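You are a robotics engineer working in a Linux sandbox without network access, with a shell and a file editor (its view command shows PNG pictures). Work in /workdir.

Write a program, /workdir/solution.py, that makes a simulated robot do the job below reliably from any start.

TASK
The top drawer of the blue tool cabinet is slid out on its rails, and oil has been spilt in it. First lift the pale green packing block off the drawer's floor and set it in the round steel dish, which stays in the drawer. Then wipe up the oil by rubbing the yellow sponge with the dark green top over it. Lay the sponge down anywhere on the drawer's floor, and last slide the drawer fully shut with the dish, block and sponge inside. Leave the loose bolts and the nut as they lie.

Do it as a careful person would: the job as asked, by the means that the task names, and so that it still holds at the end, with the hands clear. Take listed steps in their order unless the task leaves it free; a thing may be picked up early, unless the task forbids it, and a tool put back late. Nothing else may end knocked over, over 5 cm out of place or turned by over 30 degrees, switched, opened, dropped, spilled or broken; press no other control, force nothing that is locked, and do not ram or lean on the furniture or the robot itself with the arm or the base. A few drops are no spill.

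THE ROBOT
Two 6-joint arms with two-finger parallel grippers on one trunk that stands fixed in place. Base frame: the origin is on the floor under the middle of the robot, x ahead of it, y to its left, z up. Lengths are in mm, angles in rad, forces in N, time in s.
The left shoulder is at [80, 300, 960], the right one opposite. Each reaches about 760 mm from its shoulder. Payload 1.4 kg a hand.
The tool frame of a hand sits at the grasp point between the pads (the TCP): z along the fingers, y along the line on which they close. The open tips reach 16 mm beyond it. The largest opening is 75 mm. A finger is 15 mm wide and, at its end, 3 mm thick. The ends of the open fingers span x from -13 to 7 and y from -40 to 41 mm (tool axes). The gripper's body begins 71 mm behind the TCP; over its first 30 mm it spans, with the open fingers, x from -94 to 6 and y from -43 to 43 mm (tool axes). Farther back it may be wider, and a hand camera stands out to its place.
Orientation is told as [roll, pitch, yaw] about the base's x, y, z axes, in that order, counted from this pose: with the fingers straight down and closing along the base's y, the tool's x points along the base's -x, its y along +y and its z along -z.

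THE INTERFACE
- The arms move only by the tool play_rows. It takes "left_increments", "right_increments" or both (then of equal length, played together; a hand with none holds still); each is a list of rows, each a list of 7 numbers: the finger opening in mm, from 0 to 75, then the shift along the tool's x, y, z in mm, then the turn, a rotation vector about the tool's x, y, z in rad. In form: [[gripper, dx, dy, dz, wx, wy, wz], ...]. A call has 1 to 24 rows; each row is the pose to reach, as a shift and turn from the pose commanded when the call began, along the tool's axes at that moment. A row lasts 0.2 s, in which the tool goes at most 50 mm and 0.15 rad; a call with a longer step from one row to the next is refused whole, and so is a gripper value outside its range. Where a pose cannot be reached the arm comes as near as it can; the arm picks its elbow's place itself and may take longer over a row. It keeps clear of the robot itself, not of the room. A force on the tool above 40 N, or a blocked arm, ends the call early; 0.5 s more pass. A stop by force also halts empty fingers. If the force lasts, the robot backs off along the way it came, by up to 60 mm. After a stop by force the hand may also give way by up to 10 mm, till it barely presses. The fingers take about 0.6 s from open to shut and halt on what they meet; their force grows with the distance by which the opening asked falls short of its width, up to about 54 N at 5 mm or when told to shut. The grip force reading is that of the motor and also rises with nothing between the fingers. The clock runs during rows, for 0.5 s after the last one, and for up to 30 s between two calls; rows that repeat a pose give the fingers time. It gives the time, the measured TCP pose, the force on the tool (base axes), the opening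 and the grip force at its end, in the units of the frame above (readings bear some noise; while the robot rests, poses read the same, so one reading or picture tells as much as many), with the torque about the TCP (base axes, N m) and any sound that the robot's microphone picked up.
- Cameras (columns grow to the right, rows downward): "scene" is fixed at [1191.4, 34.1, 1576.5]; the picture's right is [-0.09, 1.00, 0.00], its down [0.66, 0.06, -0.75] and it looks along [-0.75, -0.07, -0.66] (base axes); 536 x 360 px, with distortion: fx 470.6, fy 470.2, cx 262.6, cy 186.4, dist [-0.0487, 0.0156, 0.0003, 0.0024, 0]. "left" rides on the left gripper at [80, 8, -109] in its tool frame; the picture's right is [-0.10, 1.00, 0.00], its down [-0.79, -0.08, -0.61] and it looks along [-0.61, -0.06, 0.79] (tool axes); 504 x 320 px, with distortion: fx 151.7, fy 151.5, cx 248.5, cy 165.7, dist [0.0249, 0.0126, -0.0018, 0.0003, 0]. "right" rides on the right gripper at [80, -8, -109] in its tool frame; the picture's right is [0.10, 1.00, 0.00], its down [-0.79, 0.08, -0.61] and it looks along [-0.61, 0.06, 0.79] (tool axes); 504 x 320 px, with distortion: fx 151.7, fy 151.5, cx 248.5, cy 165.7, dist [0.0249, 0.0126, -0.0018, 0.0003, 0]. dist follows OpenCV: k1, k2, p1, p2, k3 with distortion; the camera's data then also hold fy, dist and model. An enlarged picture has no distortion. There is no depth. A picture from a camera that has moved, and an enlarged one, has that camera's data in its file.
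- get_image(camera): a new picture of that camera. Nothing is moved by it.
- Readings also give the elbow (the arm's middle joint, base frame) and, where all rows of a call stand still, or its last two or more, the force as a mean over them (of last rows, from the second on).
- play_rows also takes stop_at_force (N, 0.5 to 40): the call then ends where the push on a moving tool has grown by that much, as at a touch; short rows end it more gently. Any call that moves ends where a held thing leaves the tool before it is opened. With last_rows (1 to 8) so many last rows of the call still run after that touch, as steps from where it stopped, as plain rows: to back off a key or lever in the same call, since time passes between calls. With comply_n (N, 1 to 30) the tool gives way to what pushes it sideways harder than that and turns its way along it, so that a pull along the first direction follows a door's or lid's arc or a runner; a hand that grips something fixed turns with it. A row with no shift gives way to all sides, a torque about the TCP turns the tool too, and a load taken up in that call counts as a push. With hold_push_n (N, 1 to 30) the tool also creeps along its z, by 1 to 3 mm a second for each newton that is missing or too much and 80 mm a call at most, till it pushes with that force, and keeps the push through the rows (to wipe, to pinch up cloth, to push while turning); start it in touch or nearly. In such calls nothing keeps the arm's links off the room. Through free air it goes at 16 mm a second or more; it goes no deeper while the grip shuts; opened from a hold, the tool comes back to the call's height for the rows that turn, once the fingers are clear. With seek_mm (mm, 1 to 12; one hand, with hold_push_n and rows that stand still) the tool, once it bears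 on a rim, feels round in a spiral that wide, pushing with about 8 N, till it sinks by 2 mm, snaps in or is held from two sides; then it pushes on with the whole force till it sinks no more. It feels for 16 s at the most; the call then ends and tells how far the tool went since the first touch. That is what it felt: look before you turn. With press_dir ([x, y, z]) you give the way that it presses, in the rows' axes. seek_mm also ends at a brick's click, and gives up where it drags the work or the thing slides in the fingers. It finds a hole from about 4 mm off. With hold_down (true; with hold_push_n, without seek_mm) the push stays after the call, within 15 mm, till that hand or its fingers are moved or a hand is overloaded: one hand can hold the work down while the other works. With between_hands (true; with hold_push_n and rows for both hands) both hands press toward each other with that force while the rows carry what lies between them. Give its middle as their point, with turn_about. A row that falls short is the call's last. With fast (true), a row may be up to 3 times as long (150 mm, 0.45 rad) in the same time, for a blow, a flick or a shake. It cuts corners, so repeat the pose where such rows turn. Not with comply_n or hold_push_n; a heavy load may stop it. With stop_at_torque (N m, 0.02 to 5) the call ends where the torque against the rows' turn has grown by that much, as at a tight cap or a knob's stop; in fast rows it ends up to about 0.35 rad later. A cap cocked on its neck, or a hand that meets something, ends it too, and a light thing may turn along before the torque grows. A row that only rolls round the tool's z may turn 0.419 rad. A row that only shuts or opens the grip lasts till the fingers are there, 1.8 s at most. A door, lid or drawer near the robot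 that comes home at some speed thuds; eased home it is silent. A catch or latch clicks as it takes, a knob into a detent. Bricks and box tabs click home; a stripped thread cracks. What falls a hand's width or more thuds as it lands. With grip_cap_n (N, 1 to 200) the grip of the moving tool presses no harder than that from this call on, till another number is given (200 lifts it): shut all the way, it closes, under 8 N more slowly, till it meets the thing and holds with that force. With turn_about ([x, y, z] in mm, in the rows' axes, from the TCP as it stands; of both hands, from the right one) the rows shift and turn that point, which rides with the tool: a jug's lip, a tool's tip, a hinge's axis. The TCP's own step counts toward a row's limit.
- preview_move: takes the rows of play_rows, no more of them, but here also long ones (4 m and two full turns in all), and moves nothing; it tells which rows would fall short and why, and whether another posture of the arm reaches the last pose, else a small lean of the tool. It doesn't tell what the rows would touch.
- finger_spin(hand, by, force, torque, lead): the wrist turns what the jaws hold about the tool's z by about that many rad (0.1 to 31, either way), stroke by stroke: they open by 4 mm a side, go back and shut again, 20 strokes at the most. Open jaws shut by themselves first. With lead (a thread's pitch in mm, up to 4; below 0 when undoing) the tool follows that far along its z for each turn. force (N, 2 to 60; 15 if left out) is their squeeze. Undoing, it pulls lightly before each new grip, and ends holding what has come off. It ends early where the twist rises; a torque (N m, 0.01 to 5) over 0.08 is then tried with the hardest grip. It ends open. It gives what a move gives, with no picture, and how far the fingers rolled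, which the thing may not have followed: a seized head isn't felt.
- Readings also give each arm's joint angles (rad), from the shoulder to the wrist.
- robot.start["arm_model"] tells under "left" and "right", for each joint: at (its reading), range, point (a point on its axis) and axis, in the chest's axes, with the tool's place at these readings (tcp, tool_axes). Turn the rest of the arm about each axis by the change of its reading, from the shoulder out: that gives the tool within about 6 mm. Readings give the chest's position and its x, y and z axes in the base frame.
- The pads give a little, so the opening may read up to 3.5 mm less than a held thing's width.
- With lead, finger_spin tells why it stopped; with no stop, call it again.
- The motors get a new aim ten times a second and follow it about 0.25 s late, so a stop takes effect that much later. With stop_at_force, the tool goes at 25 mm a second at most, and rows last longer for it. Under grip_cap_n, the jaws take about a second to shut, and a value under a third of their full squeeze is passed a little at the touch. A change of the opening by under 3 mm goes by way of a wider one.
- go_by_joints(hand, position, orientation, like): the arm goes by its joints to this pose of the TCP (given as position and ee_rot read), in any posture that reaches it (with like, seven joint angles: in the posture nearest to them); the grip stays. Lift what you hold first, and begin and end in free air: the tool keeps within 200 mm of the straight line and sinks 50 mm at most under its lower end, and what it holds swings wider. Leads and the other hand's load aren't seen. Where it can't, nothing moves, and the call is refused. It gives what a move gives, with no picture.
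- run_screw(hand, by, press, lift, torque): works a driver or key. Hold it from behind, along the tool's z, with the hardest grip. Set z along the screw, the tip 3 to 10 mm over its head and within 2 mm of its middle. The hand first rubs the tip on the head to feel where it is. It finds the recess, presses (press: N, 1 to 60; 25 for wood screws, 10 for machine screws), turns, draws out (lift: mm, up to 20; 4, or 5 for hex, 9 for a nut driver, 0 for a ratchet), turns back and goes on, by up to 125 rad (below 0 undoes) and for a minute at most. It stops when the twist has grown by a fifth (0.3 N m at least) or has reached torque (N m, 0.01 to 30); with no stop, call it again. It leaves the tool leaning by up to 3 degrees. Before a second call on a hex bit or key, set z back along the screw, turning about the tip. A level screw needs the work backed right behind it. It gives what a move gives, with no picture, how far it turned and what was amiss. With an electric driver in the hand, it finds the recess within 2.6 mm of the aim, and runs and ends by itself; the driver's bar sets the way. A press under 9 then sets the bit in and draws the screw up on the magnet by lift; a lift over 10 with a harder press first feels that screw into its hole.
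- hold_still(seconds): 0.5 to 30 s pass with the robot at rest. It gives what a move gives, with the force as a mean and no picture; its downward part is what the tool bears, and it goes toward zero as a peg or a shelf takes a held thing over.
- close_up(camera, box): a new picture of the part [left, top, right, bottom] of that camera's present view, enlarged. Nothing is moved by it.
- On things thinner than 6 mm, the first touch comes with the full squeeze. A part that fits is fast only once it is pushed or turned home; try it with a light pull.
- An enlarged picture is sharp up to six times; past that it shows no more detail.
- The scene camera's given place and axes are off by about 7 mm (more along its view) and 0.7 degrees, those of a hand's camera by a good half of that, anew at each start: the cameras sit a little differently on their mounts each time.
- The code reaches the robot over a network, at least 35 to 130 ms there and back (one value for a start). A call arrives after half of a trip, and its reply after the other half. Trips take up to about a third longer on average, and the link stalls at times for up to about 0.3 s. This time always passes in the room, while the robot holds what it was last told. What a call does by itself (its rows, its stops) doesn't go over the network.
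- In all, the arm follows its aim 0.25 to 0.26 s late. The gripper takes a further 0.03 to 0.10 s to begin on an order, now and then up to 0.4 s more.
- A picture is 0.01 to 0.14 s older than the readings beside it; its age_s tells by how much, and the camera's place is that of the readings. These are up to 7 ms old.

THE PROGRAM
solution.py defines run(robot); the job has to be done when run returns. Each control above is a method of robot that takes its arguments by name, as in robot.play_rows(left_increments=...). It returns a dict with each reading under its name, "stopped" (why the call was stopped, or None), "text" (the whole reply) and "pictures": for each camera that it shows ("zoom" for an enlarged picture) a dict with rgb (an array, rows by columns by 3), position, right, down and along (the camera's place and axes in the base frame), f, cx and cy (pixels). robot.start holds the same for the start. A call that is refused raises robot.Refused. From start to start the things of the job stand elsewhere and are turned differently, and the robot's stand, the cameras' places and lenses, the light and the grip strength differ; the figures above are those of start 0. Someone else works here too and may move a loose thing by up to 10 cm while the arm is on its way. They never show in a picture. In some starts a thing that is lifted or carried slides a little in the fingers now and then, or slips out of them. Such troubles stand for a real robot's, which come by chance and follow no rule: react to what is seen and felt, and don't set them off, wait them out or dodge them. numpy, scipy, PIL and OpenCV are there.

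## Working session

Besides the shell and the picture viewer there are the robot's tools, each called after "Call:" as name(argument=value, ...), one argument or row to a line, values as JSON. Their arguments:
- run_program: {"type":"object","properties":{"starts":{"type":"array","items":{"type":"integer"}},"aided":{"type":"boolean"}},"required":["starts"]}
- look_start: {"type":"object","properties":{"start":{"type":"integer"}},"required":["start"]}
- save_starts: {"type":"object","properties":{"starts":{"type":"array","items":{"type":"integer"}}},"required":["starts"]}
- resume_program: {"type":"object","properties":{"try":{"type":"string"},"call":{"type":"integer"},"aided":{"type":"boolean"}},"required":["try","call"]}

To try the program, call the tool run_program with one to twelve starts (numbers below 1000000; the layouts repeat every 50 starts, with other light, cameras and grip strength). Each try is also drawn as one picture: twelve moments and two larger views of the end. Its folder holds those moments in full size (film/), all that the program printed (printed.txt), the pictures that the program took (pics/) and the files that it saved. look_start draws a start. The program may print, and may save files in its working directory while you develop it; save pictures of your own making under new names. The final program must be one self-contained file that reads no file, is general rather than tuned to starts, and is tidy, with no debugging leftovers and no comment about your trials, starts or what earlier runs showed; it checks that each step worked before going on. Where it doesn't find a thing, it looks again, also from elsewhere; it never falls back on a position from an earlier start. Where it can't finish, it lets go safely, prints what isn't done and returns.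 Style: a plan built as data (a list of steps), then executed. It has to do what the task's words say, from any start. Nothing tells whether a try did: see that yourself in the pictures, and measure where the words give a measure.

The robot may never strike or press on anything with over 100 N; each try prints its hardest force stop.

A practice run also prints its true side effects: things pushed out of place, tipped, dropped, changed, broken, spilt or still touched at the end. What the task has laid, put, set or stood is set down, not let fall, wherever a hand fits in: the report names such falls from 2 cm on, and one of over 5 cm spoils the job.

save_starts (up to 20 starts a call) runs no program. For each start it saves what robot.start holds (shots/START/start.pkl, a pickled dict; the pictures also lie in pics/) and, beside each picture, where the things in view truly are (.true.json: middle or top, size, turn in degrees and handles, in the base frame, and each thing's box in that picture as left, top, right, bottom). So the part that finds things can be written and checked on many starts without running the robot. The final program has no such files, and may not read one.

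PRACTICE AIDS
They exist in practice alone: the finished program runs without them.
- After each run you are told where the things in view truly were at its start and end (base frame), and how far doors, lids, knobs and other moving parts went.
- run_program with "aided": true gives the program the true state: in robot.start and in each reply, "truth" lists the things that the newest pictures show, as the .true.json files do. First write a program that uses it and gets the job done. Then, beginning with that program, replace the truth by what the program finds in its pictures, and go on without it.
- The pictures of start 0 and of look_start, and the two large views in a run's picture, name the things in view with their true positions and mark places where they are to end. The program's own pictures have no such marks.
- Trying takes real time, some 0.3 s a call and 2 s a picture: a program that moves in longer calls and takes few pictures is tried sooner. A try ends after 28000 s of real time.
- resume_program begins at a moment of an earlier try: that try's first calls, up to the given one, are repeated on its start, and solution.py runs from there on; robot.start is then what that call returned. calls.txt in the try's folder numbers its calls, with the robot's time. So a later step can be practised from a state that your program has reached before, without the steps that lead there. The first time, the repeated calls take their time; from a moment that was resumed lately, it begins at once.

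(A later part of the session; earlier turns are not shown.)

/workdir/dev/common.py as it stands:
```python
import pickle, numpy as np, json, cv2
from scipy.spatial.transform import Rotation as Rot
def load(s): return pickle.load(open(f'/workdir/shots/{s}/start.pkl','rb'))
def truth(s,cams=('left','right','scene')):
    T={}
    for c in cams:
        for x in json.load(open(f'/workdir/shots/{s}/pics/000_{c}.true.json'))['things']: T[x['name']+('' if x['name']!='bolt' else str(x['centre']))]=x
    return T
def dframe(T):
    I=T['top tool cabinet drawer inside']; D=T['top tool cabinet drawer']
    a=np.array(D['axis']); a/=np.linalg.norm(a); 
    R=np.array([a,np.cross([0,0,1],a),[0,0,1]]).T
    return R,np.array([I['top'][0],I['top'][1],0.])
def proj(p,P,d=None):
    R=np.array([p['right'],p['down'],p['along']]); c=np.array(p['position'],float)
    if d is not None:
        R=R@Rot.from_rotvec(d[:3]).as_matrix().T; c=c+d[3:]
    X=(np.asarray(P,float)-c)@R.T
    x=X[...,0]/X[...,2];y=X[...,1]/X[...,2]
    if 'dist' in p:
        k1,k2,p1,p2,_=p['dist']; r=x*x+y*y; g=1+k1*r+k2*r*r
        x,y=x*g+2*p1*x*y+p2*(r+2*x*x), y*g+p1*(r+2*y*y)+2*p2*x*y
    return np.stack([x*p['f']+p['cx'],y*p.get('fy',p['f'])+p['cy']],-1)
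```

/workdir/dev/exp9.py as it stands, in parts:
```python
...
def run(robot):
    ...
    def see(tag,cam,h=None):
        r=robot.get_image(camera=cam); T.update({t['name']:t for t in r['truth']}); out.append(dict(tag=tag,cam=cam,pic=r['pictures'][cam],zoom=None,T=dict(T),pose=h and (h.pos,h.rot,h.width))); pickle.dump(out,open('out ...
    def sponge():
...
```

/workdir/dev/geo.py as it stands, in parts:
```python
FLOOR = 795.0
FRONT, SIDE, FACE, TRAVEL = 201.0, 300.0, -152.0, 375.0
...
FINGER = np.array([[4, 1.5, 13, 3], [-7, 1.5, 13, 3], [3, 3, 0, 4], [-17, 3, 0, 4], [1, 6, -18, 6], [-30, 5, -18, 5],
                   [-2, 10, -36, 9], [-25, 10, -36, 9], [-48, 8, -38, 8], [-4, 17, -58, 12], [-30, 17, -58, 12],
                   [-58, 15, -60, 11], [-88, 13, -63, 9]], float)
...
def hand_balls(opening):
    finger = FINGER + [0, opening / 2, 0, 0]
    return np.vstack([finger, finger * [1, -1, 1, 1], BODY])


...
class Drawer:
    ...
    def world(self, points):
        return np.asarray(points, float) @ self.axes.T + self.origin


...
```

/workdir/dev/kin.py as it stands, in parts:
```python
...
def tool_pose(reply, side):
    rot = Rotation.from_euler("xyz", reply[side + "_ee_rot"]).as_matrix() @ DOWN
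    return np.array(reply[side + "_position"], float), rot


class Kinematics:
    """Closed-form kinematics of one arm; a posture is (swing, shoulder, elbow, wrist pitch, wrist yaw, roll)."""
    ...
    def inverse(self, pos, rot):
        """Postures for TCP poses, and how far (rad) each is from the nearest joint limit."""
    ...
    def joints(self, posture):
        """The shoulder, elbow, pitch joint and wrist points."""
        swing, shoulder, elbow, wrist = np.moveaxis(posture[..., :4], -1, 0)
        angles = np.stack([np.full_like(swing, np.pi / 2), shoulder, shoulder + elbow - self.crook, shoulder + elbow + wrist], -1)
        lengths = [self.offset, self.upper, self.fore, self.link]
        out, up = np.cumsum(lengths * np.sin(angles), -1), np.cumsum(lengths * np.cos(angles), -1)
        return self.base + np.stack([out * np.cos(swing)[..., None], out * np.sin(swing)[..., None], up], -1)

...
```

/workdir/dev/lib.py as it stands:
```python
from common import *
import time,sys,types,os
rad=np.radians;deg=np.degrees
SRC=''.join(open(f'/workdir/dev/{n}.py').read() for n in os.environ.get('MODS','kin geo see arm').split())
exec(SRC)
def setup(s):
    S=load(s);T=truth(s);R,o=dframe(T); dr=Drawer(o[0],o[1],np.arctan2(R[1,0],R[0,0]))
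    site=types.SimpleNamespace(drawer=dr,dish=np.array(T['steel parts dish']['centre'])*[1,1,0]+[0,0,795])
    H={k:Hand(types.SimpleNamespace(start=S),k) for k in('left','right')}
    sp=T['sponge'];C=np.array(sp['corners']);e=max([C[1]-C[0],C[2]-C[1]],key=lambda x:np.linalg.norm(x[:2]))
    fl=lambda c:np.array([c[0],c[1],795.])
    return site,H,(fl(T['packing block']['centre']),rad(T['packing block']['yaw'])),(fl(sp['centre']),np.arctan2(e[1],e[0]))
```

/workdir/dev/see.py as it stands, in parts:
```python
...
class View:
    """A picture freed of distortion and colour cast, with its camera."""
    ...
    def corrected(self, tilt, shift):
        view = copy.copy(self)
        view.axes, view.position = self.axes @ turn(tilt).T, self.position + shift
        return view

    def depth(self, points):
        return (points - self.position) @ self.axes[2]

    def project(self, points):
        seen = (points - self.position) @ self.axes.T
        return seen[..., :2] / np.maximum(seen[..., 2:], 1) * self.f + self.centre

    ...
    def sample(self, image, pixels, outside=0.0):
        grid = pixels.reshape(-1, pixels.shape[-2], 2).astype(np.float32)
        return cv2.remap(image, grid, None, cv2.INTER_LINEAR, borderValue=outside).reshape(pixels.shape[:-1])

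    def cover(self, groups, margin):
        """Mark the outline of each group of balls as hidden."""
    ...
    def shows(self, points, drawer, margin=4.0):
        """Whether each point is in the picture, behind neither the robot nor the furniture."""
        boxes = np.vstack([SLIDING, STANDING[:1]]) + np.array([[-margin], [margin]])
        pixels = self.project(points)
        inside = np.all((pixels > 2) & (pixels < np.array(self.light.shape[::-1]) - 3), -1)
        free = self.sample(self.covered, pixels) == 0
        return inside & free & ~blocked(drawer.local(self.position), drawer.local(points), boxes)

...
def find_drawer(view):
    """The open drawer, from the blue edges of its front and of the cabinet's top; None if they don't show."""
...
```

View /workdir/start0/pics/000_scene.png

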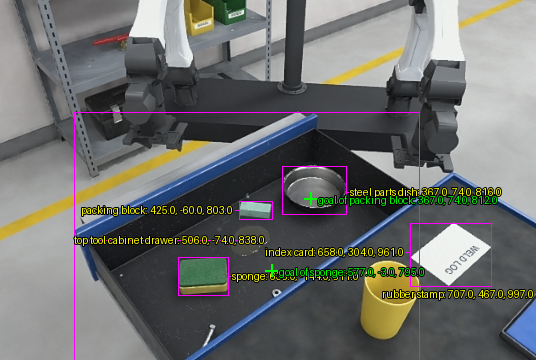

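```bash
cd /workdir/dev; cat > o1.py <<'E'
from lib import *
ims=[]
def groups(S):
    G=[]
    for side in('left','right'):
        k=Kinematics(S,side); p,r=tool_pose(S,side); J=k.joints(k.inverse(p,r)[0]); B=hand_balls(75); B=np.c_[B[:,:3]@r.T+p,B[:,3]]; n=len(FINGER)
        G+=[B[:n],B[n:2*n],B[2*n:-4],B[-4:]]+[np.c_[J[i:i+2],[42,42]] for i in range(3)]
    return G
F={}
for s in range(50):
    S=load(s); v=View(S['pictures']['scene']); v.cover(groups(S),10); d,ti,sh=find_drawer(v); F[s]=(d.origin,d.heading,ti,sh); v=v.corrected(ti,sh)
    U,V=np.meshgrid(np.arange(200,-20,-1.4),np.arange(140,-140,-1.4),indexing='ij'); P=d.world(np.dstack([U,V,0*U+FLOOR]))
    im=cv2.remap(v.rgb,v.project(P).astype(np.float32),None,cv2.INTER_CUBIC)[:,:,::-1]; m=np.median(im); im=np.clip(im*(70./m),0,255).astype(np.uint8).copy()
    cv2.putText(im,str(s),(3,14),0,.5,(0,0,255),1); ims.append(im)
pickle.dump(F,open('fits.pkl','wb'))
while len(ims)%8: ims.append(ims[0]*0)
cv2.imwrite('v.png',np.vstack([np.hstack(ims[i:i+8]) for i in range(0,len(ims),8)]))
E
python o1.py; grep -ril oil ../shots/0/pics/*.json; python -c "
from common import *
T=truth(0)
for k,v in T.items(): print(k,v)
"
```

```text
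packing block {'name': 'packing block', 'centre': [425.0, -60.0, 803.0], 'size': [72.0, 40.0, 16.0], 'yaw': 86.0, 'tilt': 0, 'foot_top_z': [795.0, 811.0], 'box': [239, 201, 272, 219]}
steel parts dish {'name': 'steel parts dish', 'centre': [367.0, 74.0, 816.0], 'size': [150.0, 146.0, 42.0], 'yaw': 47.0, 'tilt': 0, 'foot_top_z': [795.0, 837.0], 'box': [282, 166, 346, 214]}
sponge {'name': 'sponge', 'centre': [636.0, -144.0, 811.0], 'corners': [[657.0, -94.0, 798.0], [598.0, -105.0, 812.0], [614.0, -193.0, 824.0], [673.0, -182.0, 812.0]], 'top_z': 826.0, 'box': [178, 257, 228, 295]}
top tool cabinet drawer inside {'name': 'top tool cabinet drawer inside', 'top': [577.0, -3.0, 795.0], 'size': [600.0, 402.0], 'yaw': -45.0}
top tool cabinet drawer {'name': 'top tool cabinet drawer', 'centre': [506.0, -74.0, 838.0], 'handles': [[398.0, -182.0, 912.0]], 'moves': 'slides', 'axis': [-0.71, -0.71, 0.0], 'now': 375.0, 'shut_open': [0.0, 375.0], 'box': [74, 112, 419, 374]}
index card {'name': 'index card', 'centre': [658.0, 304.0, 961.0], 'size': [127.0, 76.0, 2.0], 'yaw': -45.0, 'tilt': 0, 'foot_top_z': [960.0, 962.0], 'box': [410, 223, 491, 286]}
rubber stamp {'name': 'rubber stamp', 'centre': [707.0, 467.0, 997.0], 'size': [62.0, 28.0, 75.0], 'yaw': -45.0, 'tilt': 0, 'foot_top_z': [960.0, 1035.0], 'handles': [[707.0, 467.0, 1020.0]], 'box': [542, 281, 547, 291]}
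```

View /workdir/dev/v.png

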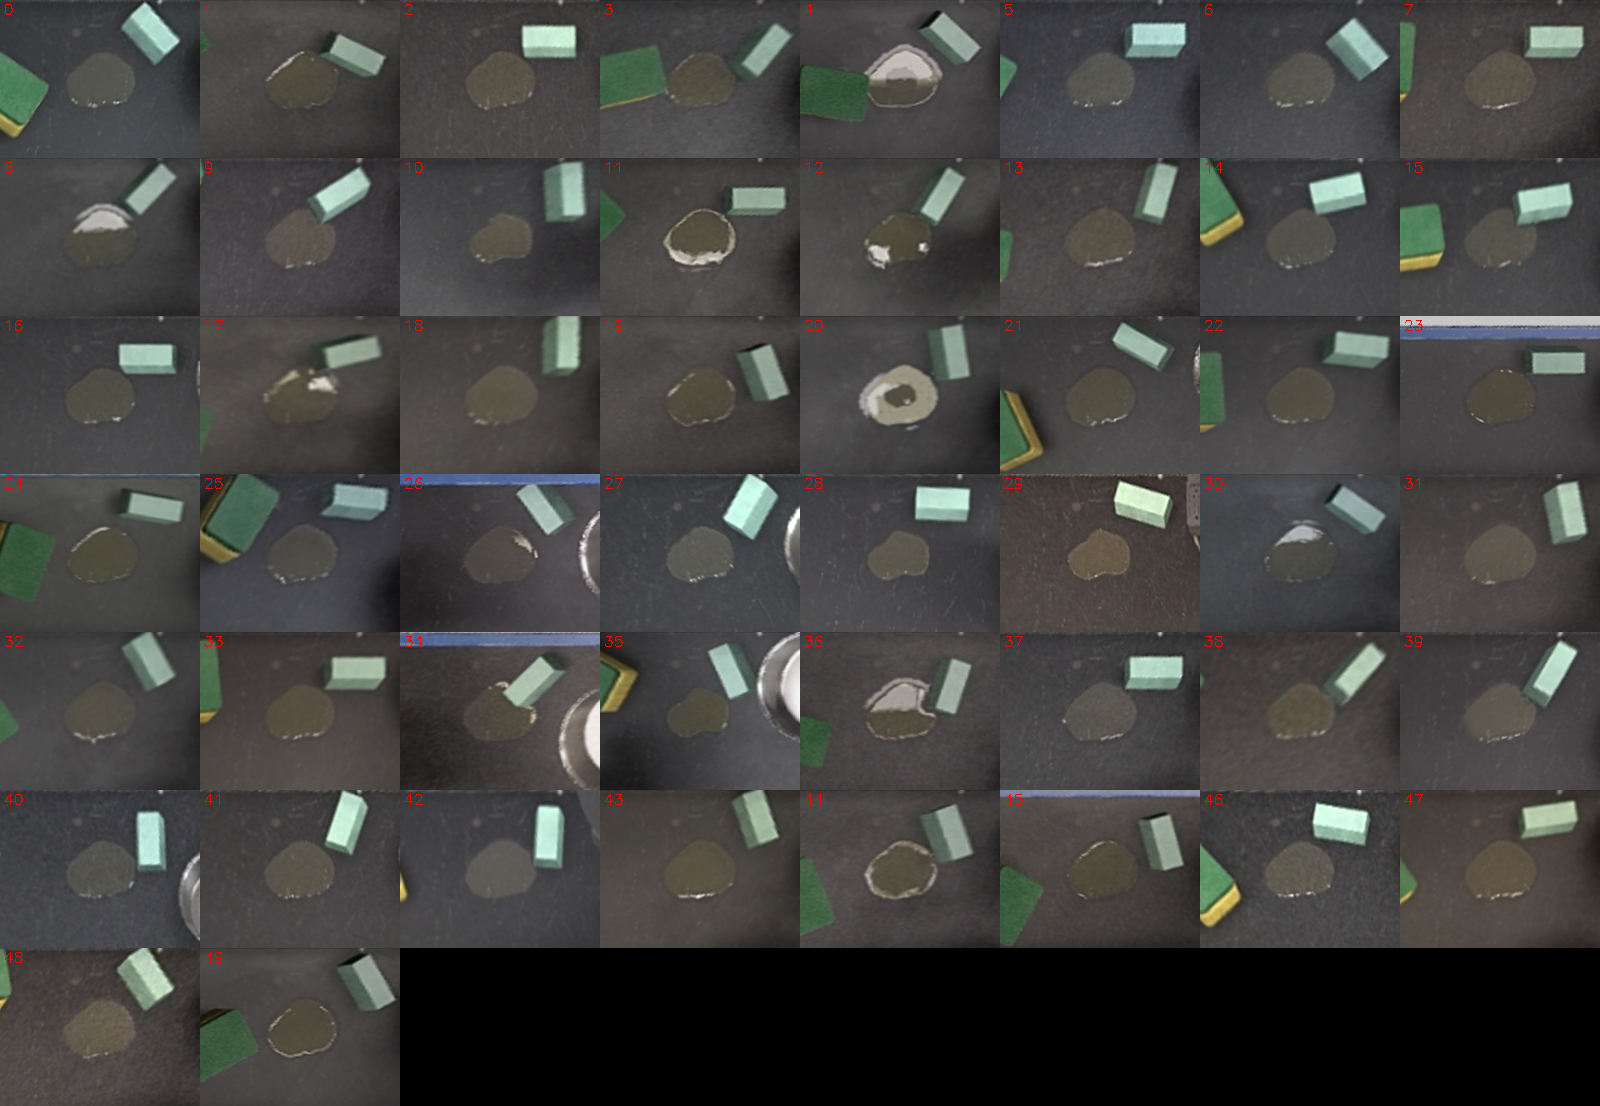

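```bash
cd /workdir/dev; cat exp3.py | head -30; python - <<'E'
from common import *
ims=[]
for s in (12,17,18,21):
    o=pickle.load(open(f'../runs/008_start{s}/out.pkl','rb')); print([(e['tag'],e['cam'],e['zoom'] is not None) for e in o])
    S=load(s)
    row=[cv2.resize(x[:,:,::-1],(504,320)) for x in (S['pictures']['left']['rgb'],o[0]['pic']['rgb'],(o[0]['zoom'] or o[1]['pic'])['rgb'])]
    ims.append(np.hstack(row))
cv2.imwrite('v.png',np.vstack(ims))
E
```

```text
def run(robot):
    out=[]; T={t['name']:t for t in robot.start['truth']}
    def see(tag,cam,c=None,h=80,hand=None,full=True):
        p=z=None
        if full: r=robot.get_image(camera=cam); p=r['pictures'][cam]; T.update({t['name']:t for t in r['truth']})
        else: p=robot.start['pictures'][cam]
        if c is not None:
            x=np.array([p['right'],p['down'],p['along']])@(c-p['position']); u=x[:2]/x[2]*p['f']+[p['cx'],p['cy']]; h=h/x[2]*p['f']; H,W=p['rgb'].shape[:2]
            z=robot.close_up(camera=cam,box=[int(x) for x in[max(0,u[0]-1.5*h),max(0,u[1]-h),min(W,u[0]+1.5*h),min(H,u[1]+h)]])['pictures']['zoom']
        out.append(dict(tag=tag,cam=cam,pic=p,zoom=z,T=dict(T),pose=hand and (hand.pos,hand.rot,hand.width)))
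    I=T['top tool cabinet drawer inside']; a=T['top tool cabinet drawer']['axis']; dr=Drawer(I['top'][0],I['top'][1],np.arctan2(a[1],a[0]))
    H={s:Hand(robot,s) for s in('left','right')}; dish=np.array(T['steel parts dish']['centre']); Hand.log=lambda *a:None
    def park(h,w=1.1): h.route(dr,dish,np.array([.3 if h.side=='left' else -.3,-.45,2.0,w,0,0]))
    for h in H.values():
        h.line(h.pos+[0,0,40]); park(h); h.opening=0; park(h,0.); see('shut',h.side,h.pos,32,h); h.opening=75; park(h)
    see('oil','scene',dr.world([95,0,FLOOR]),110); see('mid','scene',dr.world([50,0,FLOOR]),230,full=False)
    for n,side in(('packing block','left'),('sponge','right')):
        c=np.array(T[n]['centre']); h=H[side]
        def f(x):
            r=tool_axes(x[:,0],x[:,1],x[:,2]); p=c+x[:,3:6]; g,m=clearance(h.kin,dr,dish,p,r,75); d=apply(np.swapaxes(r,1,2),c-p)-[80,0,-109]; cam=p+apply(r,[80,0,-109])
            return np.minimum(g,35)*2+np.minimum(m,.1)*500-np.linalg.norm(d,axis=1)*.2-deg(np.arccos(d@[-.2,0,.98]/np.linalg.norm(d,axis=1)))*.5-np.linalg.norm((cam-c)[:,:2],axis=1)*.2
        x,v=search(f,[-3,-.9,-.6,-200,-200,90],[3,.9,.6,200,200,220],500)
        h.route(dr,dish,h.kin.inverse(c+x[3:],tool_axes(*x[:3]))[0],35); see(n,side,c,90,h); see(n,'scene',np.array(T[n]['centre']),80,h,False); park(h)
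    pickle.dump(out,open('out.pkl','wb'))
[('shut', 'left', True), ('shut', 'right', True), ('oil', 'scene', True), ('mid', 'scene', True), ('packing block', 'left', True), ('packing block', 'scene', True), ('sponge', 'right', True), ('sponge', 'scene', True)]
[('shut', 'left', True), ('shut', 'right', True), ('oil', 'scene', True), ('mid', 'scene', True), ('packing block', 'left', True), ('packing block', 'scene', True), ('sponge', 'right', True), ('sponge', 'scene', True)]
[('shut', 'left', True), ('shut', 'right', True), ('oil', 'scene', True), ('mid', 'scene', True), ('packing block', 'left', True), ('packing block', 'scene', True), ('sponge', 'right', True), ('sponge', 'scene', True)]
[('shut', 'left', True), ('shut', 'right', True), ('oil', 'scene', True), ('mid', 'scene', True), ('packing block', 'left', True), ('packing block', 'scene', True), ('sponge', 'right', True), ('sponge', 'scene', True)]
```

View /workdir/dev/v.png

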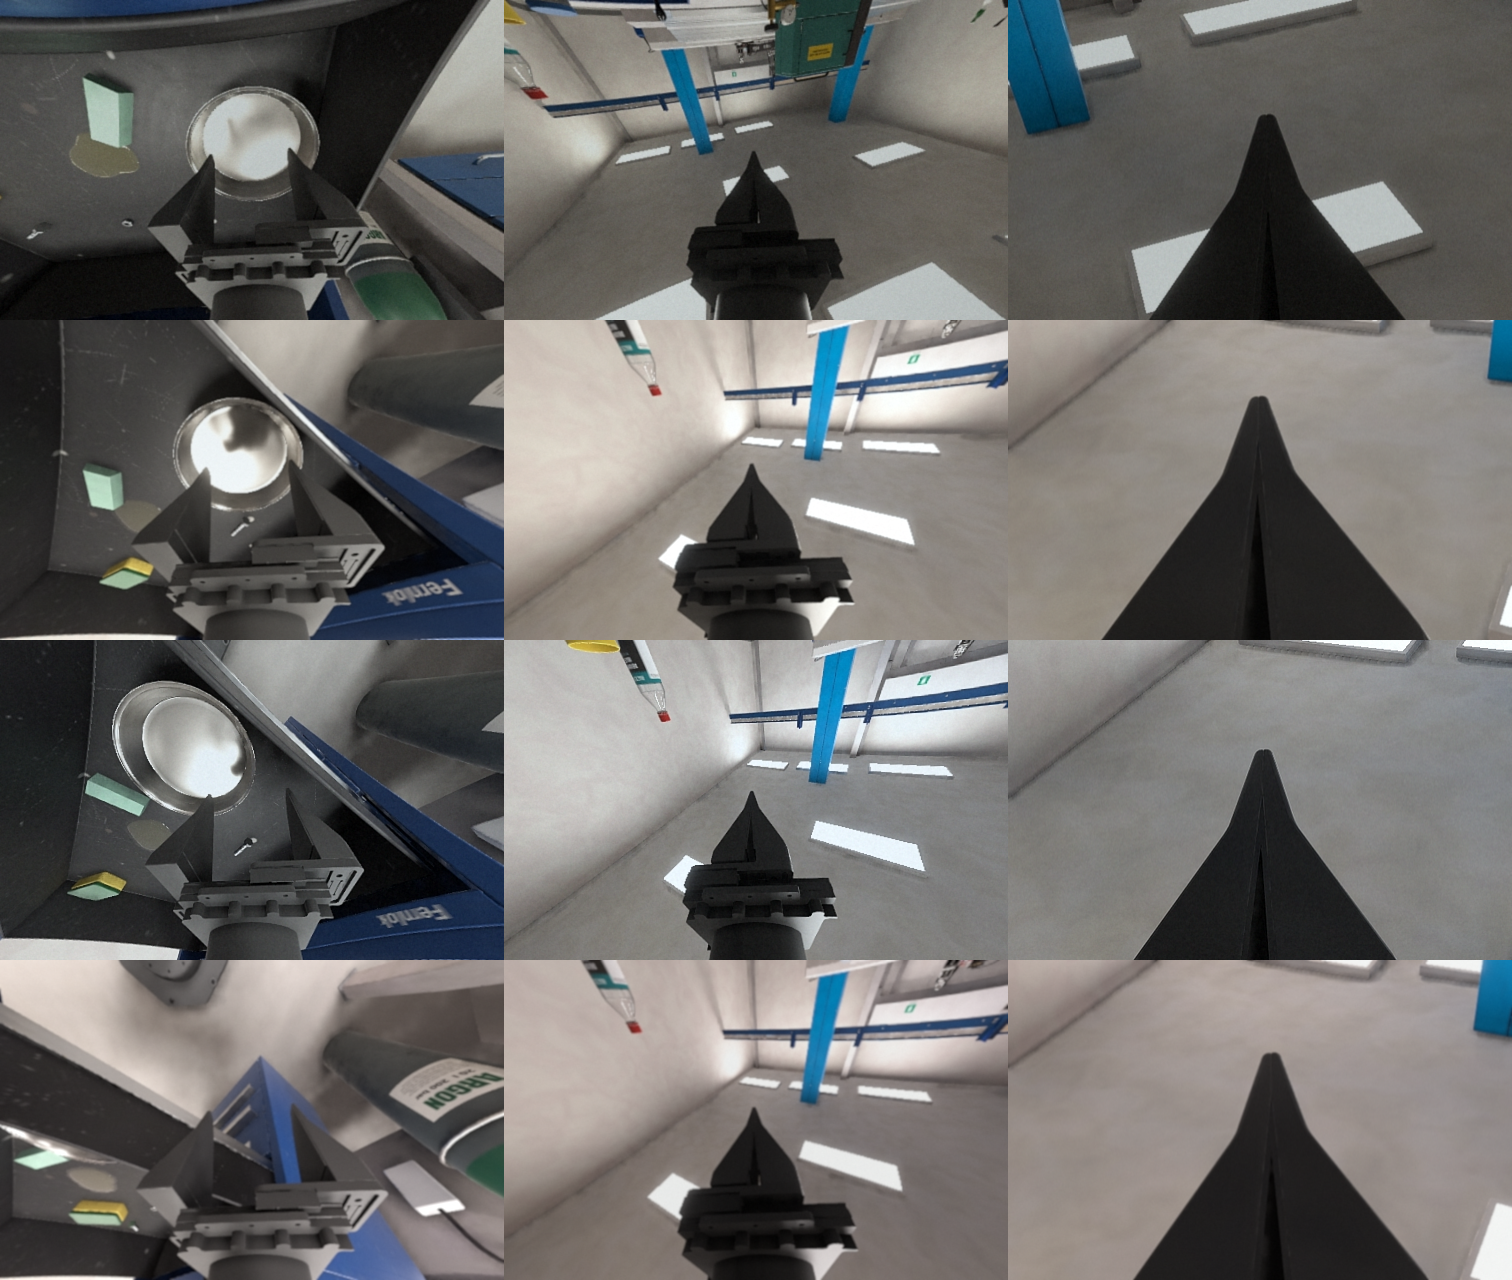

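```bash
cd /workdir/dev; cat > c1.py <<'E'
from lib import *
for s in (12,17,18,21,26,4):
    o=pickle.load(open(f'../runs/008_start{s}/out.pkl','rb'))
    for e in o[:2]:
        p,r,w=e['pose']; v=View(e['zoom']); q=v.project(p+r@[7,0,-15]).astype(int)
        inner=v.light[q[1],q[0]-8:q[0]+8].mean(); bg=np.median(v.light[:v.light.shape[0]//2])
        lab=cv2.connectedComponents((v.light<(inner+bg)/2).astype(np.uint8))[1]; ys,xs=np.nonzero(lab==lab[q[1],q[0]]); top=ys<=ys.min()+6
        px=np.array([xs[top].mean(),ys.min()]); A=p+r@[7,0,15]; off=(px-v.project(A))*v.depth(A)/v.f
        print(s,e['cam'],v.rgb.shape,round(v.f),round(inner),round(bg),off.round(1),((v.position-p)@r).round(1))
E
python c1.py
cat > o2.py <<'E'
from lib import *
exec(open('o1.py').read().split('F={}')[0].split('ims=[]')[1])
F=pickle.load(open('fits.pkl','rb')); ims=[]
for s in range(0,50,2):
    S=load(s); v=View(S['pictures']['scene']); v.cover(groups(S),10); o,hd,ti,sh=F[s]; d=Drawer(o[0],o[1],hd); v=v.corrected(ti,sh)
    U,V=np.meshgrid(np.arange(FRONT,FACE,-2.),np.arange(SIDE,-SIDE,-2.),indexing='ij'); P=d.world(np.dstack([U,V,0*U+FLOOR])); px=v.project(P); shown=v.shows(P,d)
    b=v.sample(v.blue,px); L=np.log(v.sample(v.light,px)+8)
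    def bg(x):
        x=np.where(shown,x,np.median(x[shown])); lo=np.median(x[shown])-1
        return cv2.medianBlur(np.clip((x-lo)*127,0,255).astype(np.uint8),81)/127+lo
    y=(bg(b)-b)*shown; l=(L-bg(L))*shown
    im=np.dstack([np.clip(l*255,0,255),np.clip(y*1600,0,255),np.clip(y*1600,0,255)]).astype(np.uint8); im[~shown]=(0,0,60)
    cv2.putText(im,str(s),(3,14),0,.5,(0,0,255),1); ims.append(im)
cv2.imwrite('v.png',np.vstack([np.hstack(ims[i:i+5]) for i in range(0,len(ims),5)]))
E
python o2.py
```

```text
12 left (319, 504, 3) 672 17 86 [2.  4.1] [  79.9    8.3 -108.9]
12 right (319, 504, 3) 682 37 135 [-5.1  1.3] [  80.4   -8.6 -109.8]
17 left (319, 504, 3) 672 28 142 [-0.1 -3.8] [  80.5    8.  -109.1]
17 right (319, 504, 3) 672 34 147 [49.9 -3.4] [  80.3   -8.7 -109.6]
18 left (319, 504, 3) 672 29 135 [0.7 3.2] [  80.4    8.5 -108.8]
18 right (319, 504, 3) 682 33 160 [0.7 0.4] [  80.6   -7.7 -110.4]
21 left (319, 504, 3) 672 33 149 [2.5 0.1] [  80.6    8.2 -109.5]
21 right (319, 504, 3) 681 45 174 [48.  -2.3] [  80.8   -8.7 -109.2]
26 left (319, 504, 3) 682 31 119 [0.8 0.2] [  80.2    8.  -109.4]
26 right (319, 504, 3) 681 144 119 [ -0.9 -19.6] [  80.8   -8.4 -108.8]
4 left (319, 504, 3) 682 29 137 [ 0.6 -1.7] [  80.5    7.9 -109.7]
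4 right (319, 504, 3) 681 40 130 [-1.5 -3.8] [  81.1   -8.1 -108.7]
```

View /workdir/dev/v.png

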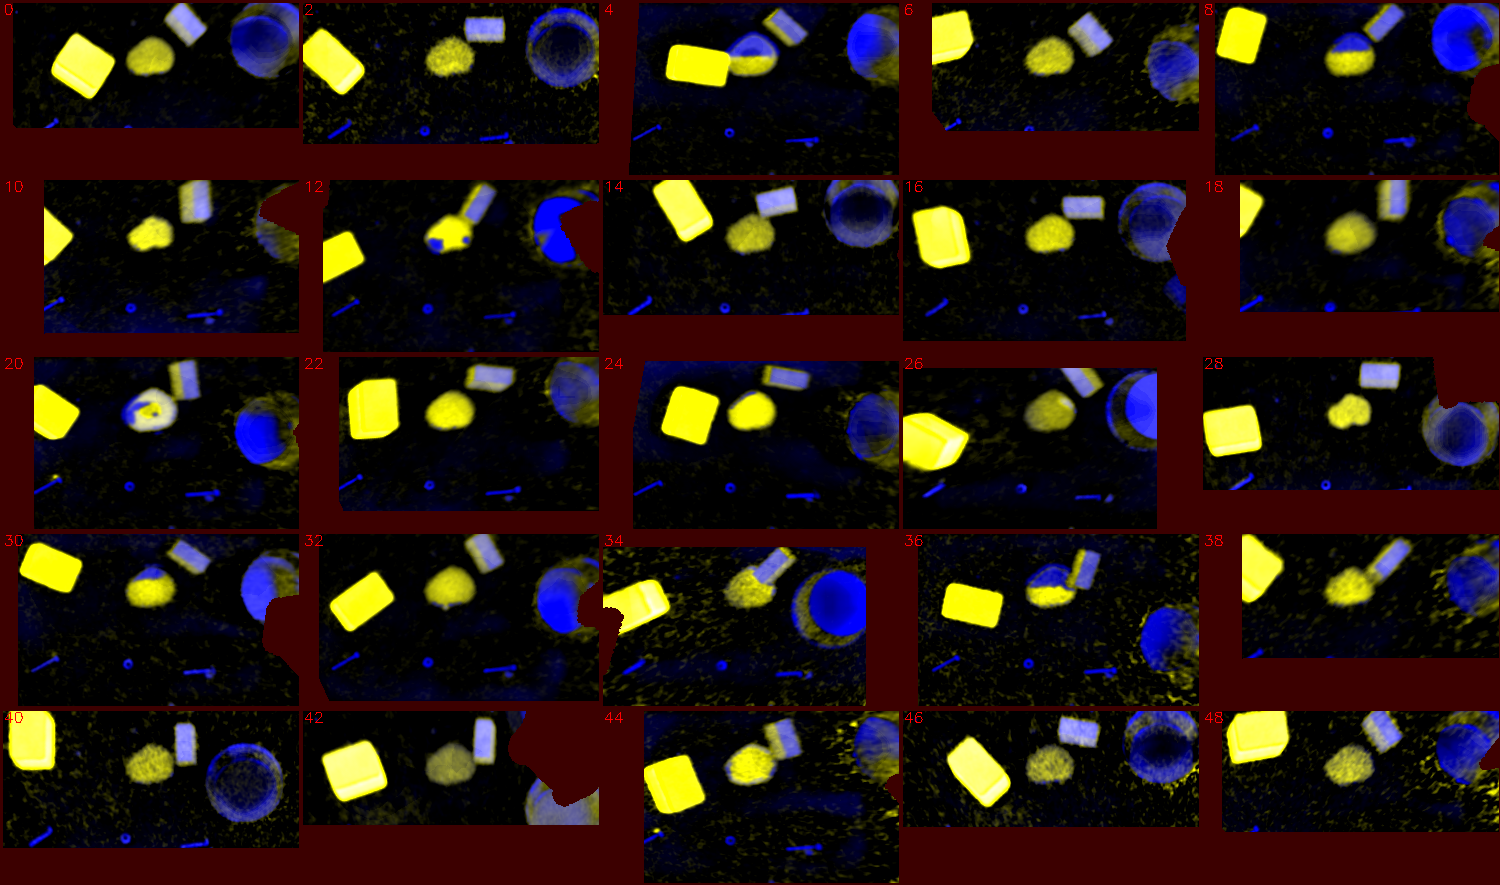

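```bash
cd /workdir/dev; cat > c2.py <<'E'
from lib import *
ims=[]
def find_tips(view,apex):
    size=view.depth(apex)/view.f
    across,down=np.meshgrid(np.arange(-22,22.1,.5),np.arange(-30,30.1,.5))
    shade=view.sample(np.log(view.light+25),view.project(apex)+np.dstack([across,down])/size)
    outside=np.maximum(np.abs(across)-np.interp(down,[0,15,20],[2,6.5,10]),-down)
    kernel=np.where((np.abs(outside)<2.5)&(down<20),np.sign(outside),0).astype(np.float32)
    kernel=np.where(kernel>0,1/(kernel>0).sum(),kernel/(kernel<0).sum()).astype(np.float32)
    score=np.where(np.hypot(across,down)<9,cv2.filter2D(shade,-1,kernel),0); i=score.argmax()
    return across.flat[i],down.flat[i],score.max(),outside
for s in (12,17,18,21,26,4):
    o=pickle.load(open(f'../runs/008_start{s}/out.pkl','rb'))
    for e in o[:2]:
        p,r,w=e['pose']; v=View(e['zoom']); A=p+r@[7,0,15]; a,d,sc,_=find_tips(v,A); print(s,e['cam'],w,a,d,round(sc,2),find_tips(View(e['pic']),A)[:3])
        im=v.rgb[:,:,::-1].copy(); k=v.f/v.depth(A); P=v.project(A)+np.array([[-10,20],[-6.5,15],[-2,0],[2,0],[6.5,15],[10,20]])*k+np.array([a,d])*k
        cv2.polylines(im,[P.astype(np.int32)],False,(0,0,255)); ims.append(im[:319,100:400])
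cv2.imwrite('v.png',np.vstack([np.hstack(ims[i:i+4]) for i in range(0,len(ims),4)]))
E
python c2.py
```

```text
12 left 0.0 2.0 4.5 0.82 (np.float64(1.5), np.float64(5.0), np.float32(0.5806757))
12 right 0.0 -5.5 1.5 0.81 (np.float64(-5.5), np.float64(2.0), np.float32(0.6006458))
17 left 0.0 0.0 -4.0 0.9 (np.float64(-0.5), np.float64(-3.5), np.float32(0.6528733))
17 right 0.0 2.0 2.0 0.69 (np.float64(1.5), np.float64(2.5), np.float32(0.5350346))
18 left 0.0 0.5 3.5 0.92 (np.float64(0.0), np.float64(4.0), np.float32(0.74378216))
18 right 0.0 0.5 0.5 0.8 (np.float64(0.0), np.float64(1.0), np.float32(0.615859))
21 left 0.0 2.5 0.0 0.91 (np.float64(2.5), np.float64(1.0), np.float32(0.62704))
21 right 0.0 -2.5 2.5 0.7 (np.float64(-3.0), np.float64(3.0), np.float32(0.59157324))
26 left 0.0 1.0 0.0 0.81 (np.float64(0.5), np.float64(0.5), np.float32(0.61445564))
26 right 0.0 -7.5 1.0 0.77 (np.float64(-8.0), np.float64(1.5), np.float32(0.59627825))
4 left 0.0 0.5 -1.5 0.9 (np.float64(0.0), np.float64(-1.5), np.float32(0.73961556))
4 right 0.0 -2.0 -3.0 0.66 (np.float64(-2.0), np.float64(-3.0), np.float32(0.58272684))
```

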